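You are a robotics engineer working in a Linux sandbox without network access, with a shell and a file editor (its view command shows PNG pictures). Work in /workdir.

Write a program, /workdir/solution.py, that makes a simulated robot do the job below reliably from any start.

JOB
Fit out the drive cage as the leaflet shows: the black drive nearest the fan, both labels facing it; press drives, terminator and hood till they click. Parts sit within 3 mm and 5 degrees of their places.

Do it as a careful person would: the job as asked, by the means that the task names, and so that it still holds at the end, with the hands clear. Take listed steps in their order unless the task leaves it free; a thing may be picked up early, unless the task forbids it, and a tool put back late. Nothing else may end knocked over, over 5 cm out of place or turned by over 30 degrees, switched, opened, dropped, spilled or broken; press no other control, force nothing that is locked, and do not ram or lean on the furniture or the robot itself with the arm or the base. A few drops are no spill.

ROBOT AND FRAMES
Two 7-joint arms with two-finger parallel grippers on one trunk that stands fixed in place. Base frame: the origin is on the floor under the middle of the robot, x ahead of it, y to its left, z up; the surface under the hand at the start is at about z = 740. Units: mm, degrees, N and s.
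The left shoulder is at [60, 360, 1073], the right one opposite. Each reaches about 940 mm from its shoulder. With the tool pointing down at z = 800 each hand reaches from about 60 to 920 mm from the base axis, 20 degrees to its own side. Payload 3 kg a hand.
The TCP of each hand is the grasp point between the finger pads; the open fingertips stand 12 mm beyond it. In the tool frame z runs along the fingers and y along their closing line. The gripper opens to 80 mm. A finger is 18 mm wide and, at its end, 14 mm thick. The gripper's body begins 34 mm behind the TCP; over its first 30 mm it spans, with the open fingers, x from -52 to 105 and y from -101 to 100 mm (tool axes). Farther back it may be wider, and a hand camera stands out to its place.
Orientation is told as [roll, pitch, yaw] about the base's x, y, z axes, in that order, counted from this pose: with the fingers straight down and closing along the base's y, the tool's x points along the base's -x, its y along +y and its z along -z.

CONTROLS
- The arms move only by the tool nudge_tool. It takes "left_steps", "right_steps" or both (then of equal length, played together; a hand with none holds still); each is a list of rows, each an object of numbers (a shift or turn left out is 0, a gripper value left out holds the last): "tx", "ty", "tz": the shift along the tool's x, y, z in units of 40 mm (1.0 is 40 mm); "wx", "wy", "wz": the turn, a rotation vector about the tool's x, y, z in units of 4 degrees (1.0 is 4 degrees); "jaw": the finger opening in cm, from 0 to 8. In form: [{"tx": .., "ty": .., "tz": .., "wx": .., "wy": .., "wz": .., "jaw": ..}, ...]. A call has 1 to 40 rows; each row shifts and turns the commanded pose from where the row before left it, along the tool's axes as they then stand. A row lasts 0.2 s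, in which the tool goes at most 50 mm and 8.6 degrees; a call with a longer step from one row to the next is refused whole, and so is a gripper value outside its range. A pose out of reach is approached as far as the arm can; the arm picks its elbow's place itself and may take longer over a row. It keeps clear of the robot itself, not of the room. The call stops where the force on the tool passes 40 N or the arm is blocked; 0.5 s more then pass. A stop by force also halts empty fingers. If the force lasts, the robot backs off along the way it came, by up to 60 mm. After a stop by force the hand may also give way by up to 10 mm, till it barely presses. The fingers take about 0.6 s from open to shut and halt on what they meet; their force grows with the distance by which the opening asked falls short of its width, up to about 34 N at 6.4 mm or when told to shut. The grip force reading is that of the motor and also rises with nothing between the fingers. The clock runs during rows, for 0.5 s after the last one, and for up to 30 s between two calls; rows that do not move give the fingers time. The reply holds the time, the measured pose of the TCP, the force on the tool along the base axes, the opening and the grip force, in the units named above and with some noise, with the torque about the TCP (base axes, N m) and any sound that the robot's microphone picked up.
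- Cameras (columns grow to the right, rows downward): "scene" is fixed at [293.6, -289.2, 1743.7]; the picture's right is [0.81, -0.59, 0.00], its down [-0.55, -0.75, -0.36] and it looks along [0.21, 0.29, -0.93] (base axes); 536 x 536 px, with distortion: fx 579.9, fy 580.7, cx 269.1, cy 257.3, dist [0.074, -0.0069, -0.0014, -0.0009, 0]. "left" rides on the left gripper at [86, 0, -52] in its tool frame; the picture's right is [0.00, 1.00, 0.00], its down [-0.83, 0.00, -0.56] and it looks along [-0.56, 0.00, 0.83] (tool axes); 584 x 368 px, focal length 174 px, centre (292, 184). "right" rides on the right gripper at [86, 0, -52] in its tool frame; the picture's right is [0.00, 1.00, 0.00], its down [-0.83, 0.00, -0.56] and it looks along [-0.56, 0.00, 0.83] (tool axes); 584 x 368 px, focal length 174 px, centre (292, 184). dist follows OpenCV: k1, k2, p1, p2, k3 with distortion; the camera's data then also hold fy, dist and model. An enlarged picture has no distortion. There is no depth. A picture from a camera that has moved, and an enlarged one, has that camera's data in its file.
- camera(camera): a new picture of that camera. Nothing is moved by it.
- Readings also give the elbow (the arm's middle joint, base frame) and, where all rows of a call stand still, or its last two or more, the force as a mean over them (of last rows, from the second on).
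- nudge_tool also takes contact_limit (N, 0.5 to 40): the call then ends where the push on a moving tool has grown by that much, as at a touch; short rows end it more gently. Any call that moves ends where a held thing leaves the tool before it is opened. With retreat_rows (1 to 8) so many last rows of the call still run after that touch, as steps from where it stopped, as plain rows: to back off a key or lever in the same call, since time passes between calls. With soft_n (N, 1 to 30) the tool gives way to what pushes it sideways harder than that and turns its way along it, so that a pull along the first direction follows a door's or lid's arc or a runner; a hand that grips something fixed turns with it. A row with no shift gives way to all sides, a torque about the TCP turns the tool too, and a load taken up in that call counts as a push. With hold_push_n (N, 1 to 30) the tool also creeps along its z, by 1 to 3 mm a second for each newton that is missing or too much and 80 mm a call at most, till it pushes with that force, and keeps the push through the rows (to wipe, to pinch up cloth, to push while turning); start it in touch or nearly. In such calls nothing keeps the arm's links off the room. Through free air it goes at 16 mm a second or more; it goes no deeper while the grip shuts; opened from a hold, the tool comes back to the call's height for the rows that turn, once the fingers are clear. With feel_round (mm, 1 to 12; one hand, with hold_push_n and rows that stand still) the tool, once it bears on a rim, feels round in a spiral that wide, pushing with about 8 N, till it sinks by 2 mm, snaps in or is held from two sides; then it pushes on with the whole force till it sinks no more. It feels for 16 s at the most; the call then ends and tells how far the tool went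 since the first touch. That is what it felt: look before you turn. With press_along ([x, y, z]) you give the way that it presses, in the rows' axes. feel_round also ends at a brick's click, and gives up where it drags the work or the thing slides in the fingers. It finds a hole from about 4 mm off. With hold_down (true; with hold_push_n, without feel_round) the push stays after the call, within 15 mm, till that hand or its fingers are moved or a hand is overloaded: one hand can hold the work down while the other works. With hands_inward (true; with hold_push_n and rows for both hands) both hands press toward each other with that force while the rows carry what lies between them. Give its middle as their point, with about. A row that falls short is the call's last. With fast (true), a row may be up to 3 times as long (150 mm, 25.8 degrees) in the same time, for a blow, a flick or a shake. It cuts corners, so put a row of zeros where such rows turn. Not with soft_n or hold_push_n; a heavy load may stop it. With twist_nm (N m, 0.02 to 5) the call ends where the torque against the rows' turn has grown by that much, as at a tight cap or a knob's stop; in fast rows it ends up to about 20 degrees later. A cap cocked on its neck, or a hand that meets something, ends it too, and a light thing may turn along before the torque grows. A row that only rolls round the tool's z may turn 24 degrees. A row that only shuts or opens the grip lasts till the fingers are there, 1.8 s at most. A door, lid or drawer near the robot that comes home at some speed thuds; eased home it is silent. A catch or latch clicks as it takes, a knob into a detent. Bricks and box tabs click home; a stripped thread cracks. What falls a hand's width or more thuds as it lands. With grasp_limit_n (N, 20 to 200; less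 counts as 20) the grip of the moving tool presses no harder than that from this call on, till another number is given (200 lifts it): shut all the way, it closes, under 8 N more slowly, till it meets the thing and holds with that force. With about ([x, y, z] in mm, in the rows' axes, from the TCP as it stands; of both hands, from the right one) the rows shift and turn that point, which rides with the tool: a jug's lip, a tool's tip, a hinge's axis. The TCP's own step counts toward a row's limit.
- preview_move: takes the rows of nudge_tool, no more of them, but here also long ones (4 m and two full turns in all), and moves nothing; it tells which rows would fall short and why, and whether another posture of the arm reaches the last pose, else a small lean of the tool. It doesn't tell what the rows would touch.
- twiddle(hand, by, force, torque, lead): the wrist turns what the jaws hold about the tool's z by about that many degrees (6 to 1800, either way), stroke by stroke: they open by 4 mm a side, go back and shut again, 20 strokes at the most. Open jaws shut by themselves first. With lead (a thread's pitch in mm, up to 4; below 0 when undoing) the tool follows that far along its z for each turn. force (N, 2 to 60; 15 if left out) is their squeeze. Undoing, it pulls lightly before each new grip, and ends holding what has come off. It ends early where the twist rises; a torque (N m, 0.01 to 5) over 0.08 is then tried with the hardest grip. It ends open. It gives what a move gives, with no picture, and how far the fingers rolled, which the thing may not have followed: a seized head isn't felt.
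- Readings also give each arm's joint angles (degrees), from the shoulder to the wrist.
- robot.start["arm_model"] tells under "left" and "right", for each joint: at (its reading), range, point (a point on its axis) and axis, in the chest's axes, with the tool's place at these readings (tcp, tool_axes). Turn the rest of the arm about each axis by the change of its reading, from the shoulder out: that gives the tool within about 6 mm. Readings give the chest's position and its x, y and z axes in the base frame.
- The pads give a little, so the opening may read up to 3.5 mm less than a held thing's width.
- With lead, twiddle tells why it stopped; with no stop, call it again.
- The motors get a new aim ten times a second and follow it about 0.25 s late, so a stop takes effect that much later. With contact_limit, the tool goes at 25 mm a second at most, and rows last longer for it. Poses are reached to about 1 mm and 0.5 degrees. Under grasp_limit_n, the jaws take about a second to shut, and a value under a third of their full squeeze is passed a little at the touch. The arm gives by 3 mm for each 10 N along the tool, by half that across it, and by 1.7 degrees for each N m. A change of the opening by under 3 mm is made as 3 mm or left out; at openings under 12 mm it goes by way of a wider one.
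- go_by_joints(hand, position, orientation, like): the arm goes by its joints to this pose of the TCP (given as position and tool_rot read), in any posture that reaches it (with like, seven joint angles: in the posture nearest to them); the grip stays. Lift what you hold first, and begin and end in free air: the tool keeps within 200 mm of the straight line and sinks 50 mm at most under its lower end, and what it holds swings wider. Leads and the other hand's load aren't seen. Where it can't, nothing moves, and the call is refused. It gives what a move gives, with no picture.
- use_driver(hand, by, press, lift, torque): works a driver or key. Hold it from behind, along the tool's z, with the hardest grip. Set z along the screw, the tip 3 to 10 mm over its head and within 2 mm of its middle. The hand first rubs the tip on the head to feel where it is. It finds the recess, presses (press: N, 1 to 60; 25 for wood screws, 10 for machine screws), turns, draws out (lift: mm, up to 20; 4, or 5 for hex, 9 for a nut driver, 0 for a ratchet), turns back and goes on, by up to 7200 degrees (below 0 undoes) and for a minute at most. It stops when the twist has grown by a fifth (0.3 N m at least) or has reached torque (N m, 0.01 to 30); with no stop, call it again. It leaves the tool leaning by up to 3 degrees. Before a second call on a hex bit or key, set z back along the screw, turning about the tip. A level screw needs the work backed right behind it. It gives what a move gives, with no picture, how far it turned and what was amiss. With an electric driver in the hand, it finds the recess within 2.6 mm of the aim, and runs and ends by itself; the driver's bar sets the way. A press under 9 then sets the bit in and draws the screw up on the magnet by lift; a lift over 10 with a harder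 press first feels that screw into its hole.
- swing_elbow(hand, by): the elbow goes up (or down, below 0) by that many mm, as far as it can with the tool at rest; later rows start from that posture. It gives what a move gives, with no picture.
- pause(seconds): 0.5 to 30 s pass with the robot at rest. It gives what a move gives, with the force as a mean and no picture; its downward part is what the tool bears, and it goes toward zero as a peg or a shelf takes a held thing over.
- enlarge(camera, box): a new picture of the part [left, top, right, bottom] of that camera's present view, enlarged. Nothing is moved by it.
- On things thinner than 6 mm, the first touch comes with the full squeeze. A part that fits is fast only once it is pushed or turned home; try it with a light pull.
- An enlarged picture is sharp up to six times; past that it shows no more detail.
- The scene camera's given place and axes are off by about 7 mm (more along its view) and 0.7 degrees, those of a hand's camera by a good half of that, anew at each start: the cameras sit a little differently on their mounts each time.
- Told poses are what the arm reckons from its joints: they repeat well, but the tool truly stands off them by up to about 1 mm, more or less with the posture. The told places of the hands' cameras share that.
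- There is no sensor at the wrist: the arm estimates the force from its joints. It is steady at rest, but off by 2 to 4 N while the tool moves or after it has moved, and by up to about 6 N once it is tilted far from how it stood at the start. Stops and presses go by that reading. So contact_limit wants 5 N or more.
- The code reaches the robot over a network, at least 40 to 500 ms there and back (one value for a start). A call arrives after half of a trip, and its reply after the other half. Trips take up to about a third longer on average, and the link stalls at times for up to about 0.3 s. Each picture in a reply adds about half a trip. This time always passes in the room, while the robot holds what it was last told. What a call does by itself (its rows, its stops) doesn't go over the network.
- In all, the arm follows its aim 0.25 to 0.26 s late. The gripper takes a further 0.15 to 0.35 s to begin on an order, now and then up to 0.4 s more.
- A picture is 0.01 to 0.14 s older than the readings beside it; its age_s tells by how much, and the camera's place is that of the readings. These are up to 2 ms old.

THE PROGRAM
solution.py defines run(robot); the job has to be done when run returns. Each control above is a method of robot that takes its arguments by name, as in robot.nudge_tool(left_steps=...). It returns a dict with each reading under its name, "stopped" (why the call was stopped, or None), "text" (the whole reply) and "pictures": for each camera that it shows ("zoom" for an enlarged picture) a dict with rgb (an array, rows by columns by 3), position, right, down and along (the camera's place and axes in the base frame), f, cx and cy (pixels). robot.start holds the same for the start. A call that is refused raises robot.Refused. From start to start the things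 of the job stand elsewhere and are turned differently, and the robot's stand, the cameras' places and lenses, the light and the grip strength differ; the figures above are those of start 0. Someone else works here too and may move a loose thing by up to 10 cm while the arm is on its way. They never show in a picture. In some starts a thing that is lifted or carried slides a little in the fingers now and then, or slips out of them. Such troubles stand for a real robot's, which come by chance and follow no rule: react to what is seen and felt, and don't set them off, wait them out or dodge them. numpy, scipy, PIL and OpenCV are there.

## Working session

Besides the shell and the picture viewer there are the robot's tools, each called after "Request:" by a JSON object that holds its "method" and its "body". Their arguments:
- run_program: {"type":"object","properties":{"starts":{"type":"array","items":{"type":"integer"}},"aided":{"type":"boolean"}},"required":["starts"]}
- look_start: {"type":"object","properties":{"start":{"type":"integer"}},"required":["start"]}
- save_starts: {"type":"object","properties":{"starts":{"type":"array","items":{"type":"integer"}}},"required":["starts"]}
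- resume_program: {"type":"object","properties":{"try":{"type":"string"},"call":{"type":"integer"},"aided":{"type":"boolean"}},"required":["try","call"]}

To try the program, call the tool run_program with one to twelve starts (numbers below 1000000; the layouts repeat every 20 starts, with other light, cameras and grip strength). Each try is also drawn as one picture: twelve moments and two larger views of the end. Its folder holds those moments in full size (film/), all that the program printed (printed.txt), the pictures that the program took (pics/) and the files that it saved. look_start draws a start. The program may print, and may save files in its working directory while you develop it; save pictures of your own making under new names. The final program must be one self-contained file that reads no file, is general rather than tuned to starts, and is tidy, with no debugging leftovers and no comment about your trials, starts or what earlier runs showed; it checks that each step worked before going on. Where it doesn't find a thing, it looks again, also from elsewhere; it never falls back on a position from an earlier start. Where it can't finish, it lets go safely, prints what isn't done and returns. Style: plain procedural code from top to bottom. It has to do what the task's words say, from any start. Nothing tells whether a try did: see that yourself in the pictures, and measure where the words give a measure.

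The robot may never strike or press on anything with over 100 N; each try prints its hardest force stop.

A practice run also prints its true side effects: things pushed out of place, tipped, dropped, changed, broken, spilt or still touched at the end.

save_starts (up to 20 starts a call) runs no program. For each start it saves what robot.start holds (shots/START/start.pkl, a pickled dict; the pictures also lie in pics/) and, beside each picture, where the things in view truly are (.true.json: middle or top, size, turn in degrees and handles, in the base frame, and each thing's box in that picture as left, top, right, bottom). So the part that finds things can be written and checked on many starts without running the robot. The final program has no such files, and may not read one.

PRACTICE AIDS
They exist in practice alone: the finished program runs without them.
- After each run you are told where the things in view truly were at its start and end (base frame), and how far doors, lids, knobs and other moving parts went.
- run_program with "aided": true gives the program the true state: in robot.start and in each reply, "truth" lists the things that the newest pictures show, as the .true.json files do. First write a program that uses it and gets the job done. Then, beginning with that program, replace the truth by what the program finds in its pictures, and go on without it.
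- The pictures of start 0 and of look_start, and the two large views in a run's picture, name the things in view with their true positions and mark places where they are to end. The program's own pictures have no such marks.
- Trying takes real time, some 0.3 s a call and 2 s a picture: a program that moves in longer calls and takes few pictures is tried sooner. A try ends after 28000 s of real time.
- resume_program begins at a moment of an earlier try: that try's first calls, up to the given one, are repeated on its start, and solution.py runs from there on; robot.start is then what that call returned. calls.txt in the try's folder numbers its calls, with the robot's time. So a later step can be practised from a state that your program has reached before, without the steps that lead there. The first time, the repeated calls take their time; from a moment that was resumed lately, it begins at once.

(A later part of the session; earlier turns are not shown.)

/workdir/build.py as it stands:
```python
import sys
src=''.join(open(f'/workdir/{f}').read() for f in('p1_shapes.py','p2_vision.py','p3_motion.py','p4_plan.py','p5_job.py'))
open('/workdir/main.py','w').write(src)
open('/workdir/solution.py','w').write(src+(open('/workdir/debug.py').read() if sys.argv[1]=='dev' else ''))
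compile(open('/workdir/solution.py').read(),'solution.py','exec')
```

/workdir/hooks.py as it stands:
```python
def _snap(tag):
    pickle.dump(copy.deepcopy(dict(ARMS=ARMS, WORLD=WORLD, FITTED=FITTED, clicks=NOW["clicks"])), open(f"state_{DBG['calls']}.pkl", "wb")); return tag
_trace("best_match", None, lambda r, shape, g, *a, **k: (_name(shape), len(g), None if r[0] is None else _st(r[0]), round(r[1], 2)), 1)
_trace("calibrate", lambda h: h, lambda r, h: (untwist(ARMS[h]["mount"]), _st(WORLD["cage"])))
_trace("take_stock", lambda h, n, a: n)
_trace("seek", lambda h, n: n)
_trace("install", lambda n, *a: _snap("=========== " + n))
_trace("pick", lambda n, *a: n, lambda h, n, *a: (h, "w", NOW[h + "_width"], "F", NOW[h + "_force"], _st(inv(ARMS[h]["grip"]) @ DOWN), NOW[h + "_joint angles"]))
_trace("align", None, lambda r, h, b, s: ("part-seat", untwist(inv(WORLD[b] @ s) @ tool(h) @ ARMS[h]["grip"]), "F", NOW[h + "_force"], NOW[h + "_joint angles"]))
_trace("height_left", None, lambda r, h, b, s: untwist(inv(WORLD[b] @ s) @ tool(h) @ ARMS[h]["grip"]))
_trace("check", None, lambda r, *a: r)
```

View /workdir/v/m.png

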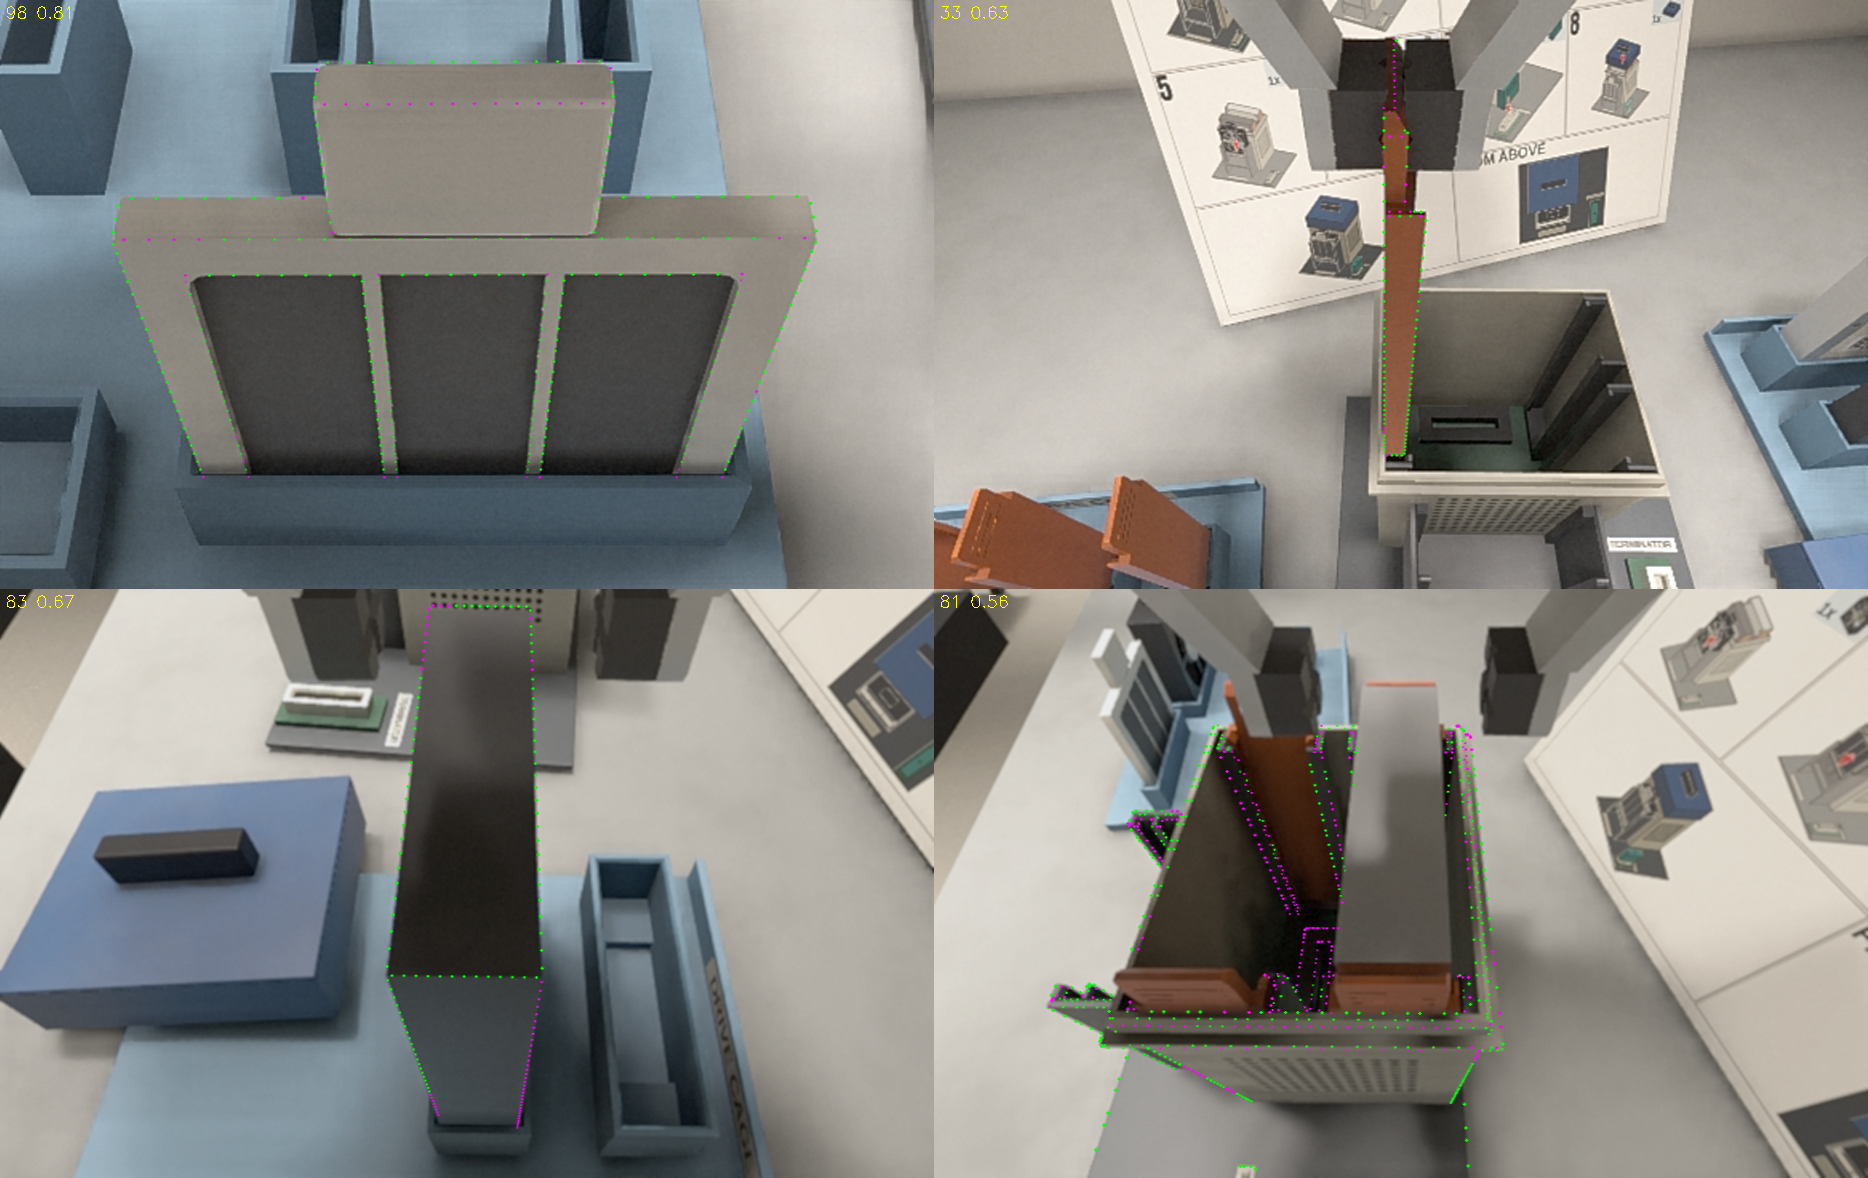

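```bash
cd /workdir && ls && wc -l p*.py debug.py hooks.py build.py && cat p1_shapes.py
```

```text
__pycache__
build.py
crop.py
debug.py
dev.py
fit1.py
fit2.py
fit3.py
fit4.py
geo.py
hooks.py
main.py
models.py
mont.py
ov.py
p1_shapes.py
p2_vision.py
p3_motion.py
p4_plan.py
p5_job.py
pics
rp.py
runs
shots
solution.py
start0
t.py
tp.py
tp2.py
tp3.py
truth.py
tv.py
tv2.py
tv3.py
v
x1.pkl
x2.pkl
x3.pkl
x4.pkl
  241 p1_shapes.py
  192 p2_vision.py
  180 p3_motion.py
  168 p4_plan.py
  168 p5_job.py
   58 debug.py
   11 hooks.py
    5 build.py
 1023 total
"""Fit out the drive cage: rails, silver drive, black drive, fan, filter, terminator, hood.

Every thing is a small set of bevelled blocks. Its pose is found by laying the edges of these blocks on the
edges in the hand cameras' pictures. Poses are 4 x 4 matrices in the base frame; units are mm, degrees and N.
"""
import functools
import itertools

import cv2
import numpy as np
from scipy.optimize import least_squares, linear_sum_assignment
from scipy.spatial.transform import Rotation

# ---------------------------------------------------------------------------------------------- poses


def frame(at=(0, 0, 0), angles=(0, 0, 0)):
    pose = np.eye(4)
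    pose[:3, :3] = Rotation.from_euler("xyz", angles, degrees=True).as_matrix()
    pose[:3, 3] = at
    return pose


def twist(step):
    """The pose for a shift and a rotation vector."""
    pose = frame(step[:3])
    pose[:3, :3] = Rotation.from_rotvec(step[3:], degrees=True).as_matrix()
    return pose


def untwist(pose):
    return np.r_[pose[:3, 3], Rotation.from_matrix(pose[:3, :3]).as_rotvec(degrees=True)]


def raised(pose, by):
    return frame((0, 0, by)) @ pose


def carry(pose, points):
    return np.asarray(points, float) @ pose[:3, :3].T + pose[:3, 3]


def unit(vectors):
    return vectors / np.maximum(np.linalg.norm(vectors, axis=-1, keepdims=True), 1e-9)


def wrap(angle):
    return (angle + 180) % 360 - 180


def heading(pose):
    return np.degrees(np.arctan2(pose[1, 0], pose[0, 0]))


inv = np.linalg.inv
DOWN = frame(angles=(0, 180, 0))

# --------------------------------------------------------------------------------------------- shapes

TABLE = 740.0
GREY, SLATE, CREAM, WHITE = (175, 175, 175), (85, 85, 90), (190, 186, 165), (210, 207, 195)
GREEN, STEEL, ORANGE, BLACK = (60, 85, 68), (105, 135, 155), (150, 78, 42), (50, 50, 51)
SILVER, TEAL, NAVY, PAPER = (185, 185, 185), (75, 145, 130), (85, 110, 155), (235, 232, 225)


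def block(x, y, z, colour, bevel=(0, 0, 0, 0), rise=0):
    """A box; over its top `rise` mm the sides at x[0], x[1], y[0] and y[1] draw in by `bevel`."""
    inset = [*(bevel[:2] if x[0] < x[1] else bevel[1::-1]), *(bevel[2:] if y[0] < y[1] else bevel[:1:-1])]
    body = [[*sorted(x), *sorted(y), z[0], z[1] - rise, 0, 0, 0, 0, *colour]]
    return body + ([[*sorted(x), *sorted(y), z[1] - rise, z[1], *inset, *colour]] if rise else [])


def slab(size, z, colour, at=(0, 0)):
    return block(at[0] + np.array([-.5, .5]) * size[0], at[1] + np.array([-.5, .5]) * size[1], z, colour)


def walls(outer, inner, z, colour, at=(0, 0), bevel=0, rise=0):
    (x, y), (a, b), (c, d) = at, np.divide(outer, 2), np.divide(inner, 2)
    blocks = []
    for s in (-1, 1):
        blocks += block((x + s * c, x + s * a), (y - b, y + b), z, colour, (0, bevel, bevel, bevel), rise)
        blocks += block((x - a, x + a), (y + s * d, y + s * b), z, colour, (bevel, bevel, 0, bevel), rise)
    return blocks


def cage_blocks():
    """The origin is on the table under the middle of the drive well; the fan is towards -y."""
    blocks = slab((220, 178), (0, 6), SLATE, (25, -32)) + slab((111.2, 94), (6, 12), GREEN)
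    blocks += walls((117.3, 100), (111.2, 93.8), (6, 144.9), CREAM, bevel=1.3, rise=2)
    blocks += walls((124.2, 107), (116, 99), (133.8, 136.8), CREAM)
    for bay in (-25, 25):
        blocks += walls((64.7, 25.7), (47, 8), (12, 19.2), SLATE, (0, bay + 5.2))
        for s, t in itertools.product((-1, 1), (-1, 1)):
            blocks += block((s * 44.5, s * 55.6), (bay + t * 16.9, bay + t * 19.7), (12, 143.9), SLATE,
                            (0, 0, 1.2, 0), 2)
            blocks += block((s * 44.5, s * 47), (bay + t * 14.4, bay + t * 16.9), (12, 143.9), SLATE,
                            (0, 1.2, 0, 0), 2)
    for s in (-1, 1):
        blocks += block((s * 40.4, s * 43.6), (-50, -93.3), (6, 109.7), SLATE, (1.25, 0, 0, 0), 2)
        for y, bevel in (((-50, -54.6), (0, 1.25)), ((-80.3, -83.5), (1, 1)), ((-90.1, -93.3), (1.25, 0))):
            blocks += block((s * 35.6, s * 40.4), y, (44.7, 109.7), SLATE, (0, 0, *bevel), 2)
    blocks += block((-40.4, 40.4), (-93.3, -50), (39, 44.7), SLATE)
    blocks += slab((26, 61.8), (6, 11.5), GREEN, (108.2, -87))
    blocks += walls((14.7, 48.9), (8, 42.2), (11.5, 21.5), WHITE, (108.2, -87))
    return blocks + slab((70.3, 13.2), (6, 6.3), WHITE, (0, -108)) + slab((44.2, 8.2), (6, 6.3), WHITE, (108.2, -46.9))


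def rail_holder_blocks():
    blocks = slab((210, 180), (0, 9.5), STEEL) + block((-102, 102), (85, 89), (9.5, 26.5), STEEL)
    for x in (-78, -26, 26, 78):
        blocks += walls((14.8, 39.8), (10.4, 35.2), (9.5, 43.6), STEEL, (x, 37.7))
    blocks += walls((87, 32), (82.6, 27.4), (9.5, 23.6), STEEL, (-52, -50.3))
    return blocks + walls((87, 13), (82.6, 8.4), (9.5, 31.4), STEEL, (52, -50.3))


def drive_holder_blocks():
    blocks = slab((200, 250), (0, 9.5), STEEL) + block((-97, 97), (120, 124), (9.5, 26.5), STEEL)
    for y in (25, 85):
        blocks += walls((109, 32.4), (104.6, 28), (9.5, 49.8), STEEL, (-30, y))
    return blocks + walls((16.4, 51), (8, 42), (9.5, 18.7), STEEL, (72.2, -40))


def rail_blocks():
    """The groove opens towards +x."""
    blocks = block((-4, 0), (-13.4, 13.4), (0, 146), ORANGE, (0, 2.2, 1.4, 1.4), 3.6)
    for s in (-1, 1):
        blocks += block((-4, 4), (s * 13.4, s * 16.5), (0, 127.8), ORANGE, (0, 0, 2, 0), 2.3)
    return blocks


def drive_blocks(colour):
    """The label faces -y; the plug hangs below the origin."""
    return (slab((101.6, 26), (0, 147), colour) + block((-39.1, 39.1), (-13.1, -13), (33.8, 134), PAPER)
            + slab((46, 7), (-7, 0), BLACK, (0, 5.2)))


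def filter_blocks():
    blocks = slab((80, 6), (0, 7), WHITE) + slab((80, 6), (73, 80), WHITE) + slab((29.6, 5.7), (80, 102), WHITE)
    for x, width in ((-36.5, 7), (-11, 2), (11, 2), (36.5, 7)):
        blocks += slab((width, 6), (7, 73), WHITE, (x, 0))
    return blocks + slab((66, 4), (7, 73), SLATE)


def solid(blocks):
    """The faces of the blocks as planes, and points along the edges that stand out, with their directions."""
    rows = np.array(blocks, float)
    corners = np.array([[(b[i] + k * (1 - 2 * i) * b[6 + i], b[2 + j] + k * (1 - 2 * j) * b[8 + j], b[4 + k])
                         for k, j, i in itertools.product((0, 1), repeat=3)] for b in rows])
    normals = np.zeros((len(rows), 6, 3))
    for side in range(6):
        normals[:, side, side // 2] = 2 * (side % 2) - 1
    normals[:, :4, 2] = rows[:, 6:10] / (rows[:, 5] - rows[:, 4])[:, None]
    normals = unit(normals)
    shape = dict(normals=normals, offsets=np.einsum("bfc,bkc->bfk", normals, corners).max(2), colours=rows[:, 10:],
                 low=corners.min((0, 1)), high=corners.max((0, 1)))
    points, along = [], []
    for box, (a, bit) in itertools.product(corners, itertools.product(range(8), (1, 2, 4))):
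        edge = box[a | bit] - box[a]
        length = np.linalg.norm(edge)
        if length > 1.2:
            count = max(1, int(length / (1.5 + length / 60)))
            points += [box[a] + edge * (i + .5) / count for i in range(count)]
            along += [edge / length] * count
    points, along = np.array(points), np.array(along)
    u = unit(np.cross(along, (.37, .51, .77)))
    buried = sum(distance(shape, points + .03 * (np.cos(a) * u + np.sin(a) * np.cross(along, u))) < 0
                 for a in np.arange(24) * np.pi / 12)
    return dict(shape, points=points[buried < 12], along=along[buried < 12])


def distance(shape, points):
    """About how far the points lie outside the shape."""
    above = shape["normals"].transpose(1, 0, 2) @ points.T - shape["offsets"].T[:, :, None]
    return above.max(0).min(0)


@functools.cache
def gripper(opening):
    """The hand with its camera and fingers, in the tool frame; all but the fingers with some room to spare."""
    blocks = (slab((54, 208), (-105, -33), GREY) + block((-57, -25), (-23, 23), (-83, -42), GREY)
              + block((25, 80), (-9, 9), (-108, -67), GREY) + block((69, 113), (-19, 19), (-91, -46), GREY)
              + slab((100, 100), (-250, -105), GREY) + slab((64, 204), (-148, -105), GREY))
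    return solid(blocks + finger_blocks(opening, 0))


def finger_blocks(opening, margin):
    blocks = []
    for s in (-1, 1):
        pad = s * (opening / 2 - margin / 3)
        blocks += block((-9 - margin, 9 + margin), (pad, s * (opening / 2 + 14.5 + margin)), (-10, 12 + margin), BLACK)
        blocks += block((-10.5 - margin, 10.5 + margin), (pad + s * 6, s * (opening / 2 + 29 + margin)), (-36, -8), GREY,
                        (0, 0, 0, 13), 16)
    return blocks


SHAPES = {
    "cage": solid(cage_blocks()),
    "rail holder": solid(rail_holder_blocks()),
    "drive holder": solid(drive_holder_blocks()),
    "rail": solid(rail_blocks()),
    "silver drive": solid(drive_blocks(SILVER)),
    "black drive": solid(drive_blocks(BLACK)),
    "fan": solid(slab((80, 25), (0, 80), BLACK) + slab((29.4, 11.7), (80, 102), BLACK)),
    "filter": solid(filter_blocks()),
    "terminator": solid(slab((15.5, 47.4), (0, 30), TEAL) + slab((6, 40), (-7.5, 0), BLACK)),
    "hood": solid(walls((124, 106.8), (118, 100.8), (0, 32), NAVY) + slab((124, 106.8), (32, 34.5), NAVY)
                  + slab((56.7, 11.7), (34.5, 54), BLACK)),
}


STOCK = {
    "rail holder": {**{f"rail {i + 1}": frame((x, 37.7, 9.7), (0, 0, 180 * (x > 0)))
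                       for i, x in enumerate((-78, -26, 26, 78))},
                    "fan": frame((-52, -50.3, 9.6)), "filter": frame((52, -50.3, 9.6))},
    "drive holder": {"silver drive": frame((-30, 85, 18)), "black drive": frame((-30, 25, 18)),
                     "terminator": frame((72.2, -40, 20)), "hood": frame((-30, -65, 9.6))},
}


def joined(pieces):
    """One shape made of several, each with its pose."""
    normals = [shape["normals"] @ pose[:3, :3].T for shape, pose in pieces]
    points = np.concatenate([carry(pose, shape["points"]) for shape, pose in pieces])
    return dict(normals=np.concatenate(normals), points=points, low=points.min(0), high=points.max(0),
                offsets=np.concatenate([shape["offsets"] + n @ pose[:3, 3] for n, (shape, pose) in zip(normals, pieces)]),
                along=np.concatenate([shape["along"] @ pose[:3, :3].T for shape, pose in pieces]),
                colours=np.concatenate([shape["colours"] for shape, _ in pieces]))


def kind(name):
    return name.rstrip(" 1234")


def shape_of(name):
    return SHAPES[kind(name)]


def outline(name, pose):
    """The corners of the box round a thing."""
    return carry(pose, list(itertools.product(*zip(shape_of(name)["low"], shape_of(name)["high"]))))
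```

```bash
cd /workdir && cat p2_vision.py
```

```text
# --------------------------------------------------------------------------------------------- vision


def tint(colours):
    return np.log((colours[..., ::2] + 14) / (colours[..., 1:2] + 14))


def prepare(shot, pose, screen):
    """A picture with its gradients. `screen` lists the shapes, with poses, that ride in front of the camera."""
    image = cv2.GaussianBlur(shot["rgb"].astype(np.float32), (0, 0), .8)
    slopes = [cv2.Sobel(image, -1, *axis, scale=1 / 8) for axis in ((1, 0), (0, 1))]
    grain = np.percentile(np.sqrt((slopes[0] ** 2 + slopes[1] ** 2).mean(2)), 35)
    faint = .008 * cv2.GaussianBlur(image.mean(2), (0, 0), 2) + 1.7 * np.float32(grain) + .1
    return dict(rgb=shot["rgb"], slopes=slopes, faint=faint, tint=tint(image), pose=pose, screen=screen, f=shot["f"],
                centre=np.array([shot["cx"], shot["cy"]]) - .5, size=np.array(shot["rgb"].shape[1::-1]))


def project(picture, points):
    local = carry(inv(picture["pose"]), points)
    return picture["centre"] + picture["f"] * local[..., :2] / np.maximum(local[..., 2:], 1)


def sample(image, pixels):
    return cv2.remap(image, pixels.astype(np.float32), None, cv2.INTER_LINEAR, borderMode=cv2.BORDER_CONSTANT)


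def cast(scene, origin, rays):
    """How far each ray goes into the scene, and the colour and normal of the face that it meets."""
    depth, face = np.full(len(rays), np.inf), np.full((len(rays), 6), np.nan)
    for shape, pose in scene:
        middle = carry(pose, (shape["low"] + shape["high"]) / 2) - origin
        radius = np.linalg.norm(shape["high"] - shape["low"]) / 2
        near = np.flatnonzero(np.linalg.norm(np.cross(rays, middle), axis=1) < radius)
        normals = shape["normals"] @ pose[:3, :3].T
        gap = (shape["offsets"] + normals @ (pose[:3, 3] - origin)).astype(np.float32)
        slope = (normals @ rays[near].T + 1e-9).astype(np.float32)
        length = gap[:, :, None] / slope
        entries = np.where(slope < 0, length, 0)
        enter, leave = entries.max(1), np.where(slope < 0, np.inf, length).min(1)
        enter[(enter > leave) | (enter <= 0)] = np.inf
        hit = np.flatnonzero(enter.min(0) < depth[near])
        first = enter[:, hit].argmin(0)
        depth[near[hit]] = enter[first, hit]
        face[near[hit]] = np.c_[shape["colours"][first], normals[first, entries[first, :, hit].argmax(1)]]
    return depth, face


def edges_in(picture, shape, pose, scene):
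    """The edge points that should show: place, pixel, normal in the picture, the colours on both sides, weight."""
    eye, scene = picture["pose"][:3, 3], scene + picture["screen"] + [(shape, pose)]
    points, along = carry(pose, shape["points"]), shape["along"] @ pose[:3, :3].T
    pixels = project(picture, points)
    tangent = project(picture, points + along) - pixels
    span = np.linalg.norm(points - eye, axis=1)
    square = np.minimum(np.linalg.norm(tangent, axis=1) * span / picture["f"], 1)
    keep = np.flatnonzero((np.abs(pixels - picture["size"] / 2) < picture["size"] / 2 - 4).all(1) & (square > .1))
    keep = keep[np.linspace(0, len(keep) - 1, min(len(keep), 2200)).astype(int)]
    keep = keep[cast(scene, eye, unit(points[keep] - eye))[0] > span[keep] - .3]
    normal = unit(tangent[keep]) @ [[0, 1], [-1, 0]]
    beside = (pixels[keep] + np.multiply.outer((-2, -.3, .3, 2), normal)).reshape(-1, 2)
    rays = unit(np.c_[(beside - picture["centre"]) / picture["f"], np.ones(len(beside))]) @ picture["pose"][:3, :3].T
    faces = cast(scene, eye, rays)[1].reshape(4, len(keep), 6)
    change = (np.abs(np.diff(np.log(faces[..., :3] + 14), axis=0)).mean(2)
              + .2 * np.linalg.norm(np.diff(faces[..., 3:], axis=0), axis=2))
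    own, crowd = np.nan_to_num(change[1], nan=.5) + .03, np.nan_to_num(change[::2]).sum(0)
    weight = square[keep] * np.clip(own / .5, .3, 1) * own / (own + 2 * crowd)
    return points[keep], pixels[keep], normal, faces[::3, :, :3], weight


def matches(picture, pixels, normal, colours, reach):
    """The clearest fitting edges of the picture across each point: their offsets in pixels and their strengths."""
    offsets = np.arange(-reach, reach + 1.)
    tangent = normal @ [[0, 1], [-1, 0]]
    spots = pixels[:, None] + offsets[:, None] * normal[:, None]
    gx, gy = (sum(sample(s, spots + k * tangent[:, None]) for k in (-1.5, 0, 1.5)) / 3 for s in picture["slopes"])
    across, along = (gx * v[:, :1, None] + gy * v[:, 1:, None] for v in (normal, tangent))
    size = np.sqrt((across ** 2).mean(2))
    clear = np.maximum(size - 1.5 * np.sqrt((along ** 2).mean(2)), 0) ** 2
    strength = clear / (clear + sample(picture["faint"], spots) ** 2 + 1e-6)
    step = np.nan_to_num((colours[1] - colours[0]) / (colours.mean((0, 2))[:, None] + 14))
    agree = (unit(across) * unit(step)[:, None]).sum(2)
    strength *= 1 - np.clip(np.linalg.norm(step, axis=1, keepdims=True) - .7, 0, .7) * np.clip(.3 - agree, 0, 1)
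    for side, wanted in zip((-2.5, 2.5), tint(colours)):
        miss = np.linalg.norm(sample(picture["tint"], spots + side * normal[:, None]) - wanted[:, None], axis=2)
        allowed = .3 + .3 * np.linalg.norm(wanted, axis=1, keepdims=True)
        strength *= .3 + .7 / (1 + np.nan_to_num(miss / allowed) ** 6)
    before, peak, after = size[:, :-2], size[:, 1:-1], size[:, 2:]
    strength = strength[:, 1:-1] * (peak > before) * (peak >= after)
    place = offsets[1:-1] + np.clip((after - before) / np.maximum(4 * peak - 2 * after - 2 * before, 1e-9), -.5, .5)
    best = np.argsort(-strength, axis=1)[:, :6]
    return np.take_along_axis(place, best, 1), np.take_along_axis(strength, best, 1)


def fit(shape, guess, pictures, scene, spread, axes=None):
    """Lay the shape's edges on those of the pictures; gives the pose and the share of edges found.

    `spread` is the doubt about the guess, as three shifts and three turns in the frame `axes`.
    """
    if axes is None:
        axes = guess @ frame((shape["low"] + shape["high"]) / 2)
    spread, total, share = np.array(spread, float), np.zeros(6), 0
    for scale in (1, .2, .05):
        moved = [axes @ twist(total + nudge) @ inv(axes) for nudge in np.r_[np.zeros((1, 6)), np.diag(spread) / 100]]
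        parts = []
        for picture in pictures:
            points, pixels, normal, colours, weight = edges_in(picture, shape, moved[0] @ guess, scene)
            if len(points):
                rate = np.stack([((project(picture, carry(m @ inv(moved[0]), points)) - pixels) * normal).sum(1) * 100
                                 for m in moved[1:]], 1)
                reach = int(np.clip(2.5 * scale * np.linalg.norm(rate, axis=1).max(), 7, 70))
                places, strengths = matches(picture, pixels, normal, colours, reach)
                grain = np.maximum(.3 * picture["f"] / np.linalg.norm(points - picture["pose"][:3, 3], axis=1), 1)
                parts.append((rate / grain[:, None], weight, places / grain[:, None], strengths))
        if sum(part[1].sum() for part in parts) < 6:
            return guess, 0
        change, share = best_change(*map(np.concatenate, zip(*parts)), total / spread, scale)
        total += change * spread
    return axes @ twist(total) @ inv(axes) @ guess, share


def best_change(rate, weight, places, strengths, gone, scale):
    """The change of pose, in units of its doubt, that puts most points on edges: drawn by lot, then refined."""
    def agreement(changes, width, rows=slice(None)):
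        miss = places[rows] - (changes @ rate[rows].T)[:, :, None]
        return strengths[rows] * np.exp(-.5 * (miss / width) ** 2), miss

    def share(changes, width, rows=slice(None)):
        return agreement(changes, width, rows)[0].max(2) @ weight[rows] / weight[rows].sum()

    # Points that alone pin down some direction count for more than those of a long edge.
    leverage = (rate @ inv((rate.T * weight) @ rate / weight.sum() + np.eye(6) / 20) * rate).sum(1)
    weight = weight * np.sqrt(leverage + .5)
    width = max(1.5, .18 * scale * np.linalg.norm(rate, axis=1).mean())
    changes = np.zeros((1, 6))
    if scale > .1:
        drawn = np.random.default_rng(0).normal(size=(int(2000 * scale), 6)) * scale
        merit = share(drawn, width, slice(None, None, 1 + len(rate) // 200))
        changes = np.r_[changes, drawn[np.argsort(-merit)[:int(4 + 16 * scale)]]]
    for width in np.r_[np.geomspace(width, 1, 8), .9, .9]:
        pull, miss = agreement(changes, width)
        trust = pull * (weight * 120 / weight.sum() / width ** 2)[:, None] / (pull.sum(2, keepdims=True) + .2)
        normal = (rate.T * trust.sum(2)[:, None]) @ rate + np.eye(6)
        changes += np.linalg.solve(normal, ((trust * miss).sum(2) @ rate - changes - gone)[:, :, None])[:, :, 0]
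    shares = share(changes, 1.2)
    best = np.argmax(shares - .003 * ((changes + gone) ** 2).sum(1))
    return changes[best], shares[best]


def search(shape, height, picture, around, radius, count):
    """Likely poses of an upright shape with its origin at this height, by its level edges as seen from above."""
    above = np.array([0, 0, 1e4])
    span = np.linalg.norm(shape["points"] - above, axis=1)
    top = np.flatnonzero((cast([(shape, np.eye(4))], above, unit(shape["points"] - above))[0] > span - 3)
                         & (np.abs(shape["along"][:, 2]) < .01))
    top = top[np.linspace(0, len(top) - 1, min(len(top), 200)).astype(int)]
    points, lengthwise = shape["points"][top], np.abs(shape["along"][top, 0]) > .5
    extent = np.linalg.norm(points[:, :2], axis=1).max()
    cell = np.clip(extent / 55, 1.2, 2.5)
    inner, rim = int(radius / cell), int(extent / cell) + 2
    grid = np.stack(np.meshgrid(*[np.arange(-inner - rim, inner + rim + 1) * cell] * 2), 2) + around[:2]
    levels = np.round(points[:, 2] / 3).astype(int)
    layers = {}
    for level in set(levels):
        spots = project(picture, np.dstack([grid, np.full(grid.shape[:2], height + 3. * level)]))
        gx, gy = (sample(s, spots) for s in picture["slopes"])
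        dx, dy = (gx * d[..., :1] + gy * d[..., 1:] for d in np.gradient(spots, axis=(1, 0)))
        turn, power = ((dx + 1j * dy) ** 2).sum(2), (gx ** 2 + gy ** 2).mean(2)
        clear = power / (power + 4 * sample(picture["faint"], spots) ** 2 + 1e-6)
        layers[level] = (clear * turn / (np.abs(turn) + 1e-12)).astype(np.complex64)
    found = []
    for yaw in np.arange(0, 360, 3):
        score, answers = np.zeros((2 * inner + 1,) * 2, np.float32), {}
        for level, layer in layers.items():
            aligned = (layer * np.complex64(np.exp(-2j * np.radians(yaw)))).real
            for flag in (False, True):
                answer = np.maximum(-aligned if flag else aligned, 0)
                answers[level, flag] = cv2.dilate(answer * answer * answer, np.ones((3, 3)))
        shifts = np.round(carry(frame(angles=(0, 0, yaw)), points)[:, :2] / cell).astype(int) + rim
        for (x, y), level, flag in zip(shifts, levels, lengthwise):
            score += answers[level, flag][y:y + len(score), x:x + len(score)]
        score = cv2.GaussianBlur(score, (0, 0), .8)
        for y, x in np.argwhere((score == cv2.dilate(score, np.ones((9, 9)))) & (score > .7 * score.max())):
            found.append((score[y, x], yaw, *grid[y + rim, x + rim]))
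    poses = []
    for _, yaw, x, y in sorted(found, reverse=True):
        if all(np.hypot(*(pose[:2, 3] - (x, y))) > 10 or abs(wrap(heading(pose) - yaw)) > 15 for pose in poses):
            poses.append(frame((x, y, height), (0, 0, yaw)))
        if len(poses) == count:
            break
    return poses
```

```bash
cd /workdir && cat p3_motion.py
```

```text
# --------------------------------------------------------------------------------------------- motion

NOW = {}  # the robot and its latest readings
ARMS = {"left": dict(side=1), "right": dict(side=-1)}
WORLD = {}  # the pose of each thing that is not in a hand
FITTED = {}  # the seat, in the cage's frame, of each part that has been put in


class Trouble(Exception):
    """A step did not go as planned."""


def call(control, **arguments):
    reply = getattr(NOW["robot"], control)(**arguments)
    NOW.update(reply)
    NOW["clicks"] += "click" in str(reply.get("sound", ""))
    return reply


def tool(hand):
    return frame(NOW[hand + "_position"], NOW[hand + "_tool_rot"]) @ DOWN


def camera_pose(shot):
    pose = frame(shot["position"])
    pose[:3, :3] = Rotation.from_matrix(np.transpose([shot["right"], shot["down"], shot["along"]])).as_matrix()
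    return pose


def wake(robot):
    NOW.update(robot.start, robot=robot, clicks=0)
    WORLD.clear()
    FITTED.clear()
    for hand, arm in ARMS.items():
        shot = robot.start["pictures"][hand]
        shoulder = NOW["chest position"] + np.dot(robot.start["arm_model"][hand]["point"][0], NOW["chest axes"])
        arm.update(aim=tool(hand), shoulder=shoulder, camera=inv(tool(hand)) @ camera_pose(shot), mount=np.eye(4),
                   lens={key: shot[key] for key in ("f", "cx", "cy")}, size=np.array(shot["rgb"].shape[1::-1]),
                   held=None, grip=None)


def posture(hand, pose):
    """The arm at this tool pose, elbow up: elbow, wrist, the span from shoulder to wrist and the last joint's angle."""
    shoulder, axis = ARMS[hand]["shoulder"], pose[:3, 2]
    forearm = unit(pose[:3, 3] - shoulder)
    for _ in range(4):
        out = unit(forearm - axis * (forearm @ axis))
        wrist = pose[:3, 3] - 207 * axis - 88 * out
        span, way = np.linalg.norm(wrist - shoulder), unit(wrist - shoulder)
        near, up = (span ** 2 + 326.6 ** 2 - 392.8 ** 2) / (2 * span), unit((0, 0, 1) - way * way[2])
        elbow = shoulder + near * way + np.sqrt(max(326.6 ** 2 - near ** 2, 0)) * up
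        forearm = unit(wrist - elbow - 82 * up)
    turn = -ARMS[hand]["side"] * np.degrees(np.arctan2(out @ pose[:3, 1], -out @ pose[:3, 0]))
    return elbow, wrist, span, wrap(turn + 45) - 45


def within_reach(hand, pose, span=706):
    """The pose, drawn level towards the shoulder as far as the arm needs."""
    for _ in range(3):
        inward = unit((ARMS[hand]["shoulder"] - pose[:3, 3]) * (1, 1, 0))
        pose = frame(inward * max(posture(hand, pose)[2] - span, 0)) @ pose
    return pose


def stance(hand, pose):
    """Position, roll, pitch and yaw, with the yaw counted within the wrist's range."""
    roll, pitch, yaw = Rotation.from_matrix((pose @ DOWN)[:3, :3]).as_euler("xyz", degrees=True)
    x, y, _ = pose[:3, 3] - ARMS[hand]["shoulder"]
    middle = np.degrees(np.arctan2(y, x)) - 45 * ARMS[hand]["side"]
    return np.r_[pose[:3, 3], roll, pitch, middle + wrap(yaw - middle)]


def line(hand, start, goal, step=40, eased=True):
    """Poses one row apart from `start` to `goal`."""
    a, b = stance(hand, start), stance(hand, goal)
    rows = max(np.linalg.norm((b - a)[:3]) / step, np.abs(b - a)[3:].sum() / 7.5)
    count = int(rows) + (3 if eased and rows > .3 else 1)
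    pace = np.minimum(np.minimum(np.arange(count) + 1, count - np.arange(count)), 3 if eased else 1) / 3
    return [frame(s[:3], s[3:]) @ DOWN for s in a + np.outer(np.cumsum(pace) / pace.sum(), b - a)]


def follow(hand, poses, jaw=None, **options):
    """Take the tool through poses that are one row apart; tells why it stopped, if it did."""
    arm = ARMS[hand]
    for first in range(0, len(poses), 40):
        batch = poses[first:first + 40]
        steps = [untwist(inv(a) @ b) / (40, 40, 40, 4, 4, 4) for a, b in zip([arm["aim"]] + batch, batch)]
        rows = [dict(zip(("tx", "ty", "tz", "wx", "wy", "wz"), step.tolist())) for step in steps]
        if jaw is not None:
            rows[0]["jaw"] = jaw / 10
        stopped = call("nudge_tool", **{hand + "_steps": rows}, **options)["stopped"]
        arm["aim"] = tool(hand) if stopped else batch[-1]
        if stopped:
            return stopped
    return None


def glide(hand, poses, jaw=None):
    """A move through free air, which has to arrive."""
    stopped = follow(hand, poses, jaw)
    miss = untwist(inv(poses[-1]) @ tool(hand))
    if stopped or np.linalg.norm(miss[:3]) > 8 or np.linalg.norm(miss[3:]) > 4:
        ARMS[hand]["aim"] = tool(hand)
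        raise Trouble(f"the {hand} arm did not arrive ({stopped or 'out of reach'})")


def move(hand, goal, step=40, jaw=None):
    glide(hand, line(hand, ARMS[hand]["aim"], goal, step), jaw)


def creep(hand, goal, limit, step=4.5, **options):
    """A slow straight move that ends at a push of `limit`; tells why it stopped, if it did."""
    return follow(hand, line(hand, ARMS[hand]["aim"], goal, step, False), contact_limit=limit, **options)


def settle(hand, goal, tip):
    """Bring the point `tip` of the tool frame onto its place at `goal`, by the running mean of the arm's misses."""
    for count in (1, 2, 3, 4):
        miss = carry(goal, tip) - carry(tool(hand), tip)
        if np.linalg.norm(miss[:2]) < .3 and abs(miss[2]) < .6:
            return
        move(hand, frame(miss / max(count - .5, 1)) @ ARMS[hand]["aim"])


def jaws(hand, opening):
    follow(hand, [ARMS[hand]["aim"]], opening)
    follow(hand, [ARMS[hand]["aim"]] * 2)
    return NOW[hand + "_width"]


def aloft(pose, load=None):
    """The pose, raised so that the hand and its load (name and grip) pass over all things."""
    points = gripper(80)["points"] if load is None else np.r_[gripper(80)["points"], outline(*load)]
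    top = max([outline(name, place)[:, 2].max() for name, place in WORLD.items()] + [TABLE + 165])
    return raised(pose, max(top + 22 - carry(pose, points)[:, 2].min(), 0))


def travel(hand, goal, jaw=None):
    """Up, across and down again, with the other arm out of the way."""
    arm = ARMS[hand]
    if not np.allclose(goal, parking(hand)):
        for other in ARMS:
            if other != hand:
                park(other)
    load = (arm["held"], arm["grip"]) if arm["held"] else None
    up, over = aloft(arm["aim"], load), aloft(goal, load)
    across = [within_reach(hand, aloft(pose, load)) for pose in line(hand, up, over, 36)]
    poses = []
    for pose in line(hand, arm["aim"], within_reach(hand, up)) + across + line(hand, across[-1], goal):
        last = poses[-1] if poses else arm["aim"]
        if not np.allclose(last, pose, atol=1e-3):
            poses += line(hand, last, pose, 48, False)
    glide(hand, poses or [goal], jaw)


def parking(hand):
    side = ARMS[hand]["side"]
    return frame(ARMS[hand]["shoulder"] + (320, 140 * side, 77), (0, 0, 25 * side)) @ DOWN


def park(hand):
    if np.linalg.norm((ARMS[hand]["aim"] - parking(hand))[:3, 3]) > 20:
        travel(hand, parking(hand))


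def clearance(hand, pose, opening, things):
    """The least gap between the hand or forearm at this pose and the table or the things."""
    body = gripper(opening)
    elbow, wrist = posture(hand, pose)[:2]
    forearm = wrist + np.outer(np.linspace(0, 1, 9), elbow - wrist)
    points = carry(pose, body["points"][::3])
    gap = min(points[:, 2].min(), forearm[:, 2].min() - 65) - TABLE
    for name, place in things.items():
        shape = shape_of(name)
        gap = min(gap, distance(shape, carry(inv(place), points)).min(),
                  distance(shape, carry(inv(place), forearm)).min() - 65,
                  distance(body, carry(inv(pose) @ place, shape["points"][::2])).min())
    return gap
```

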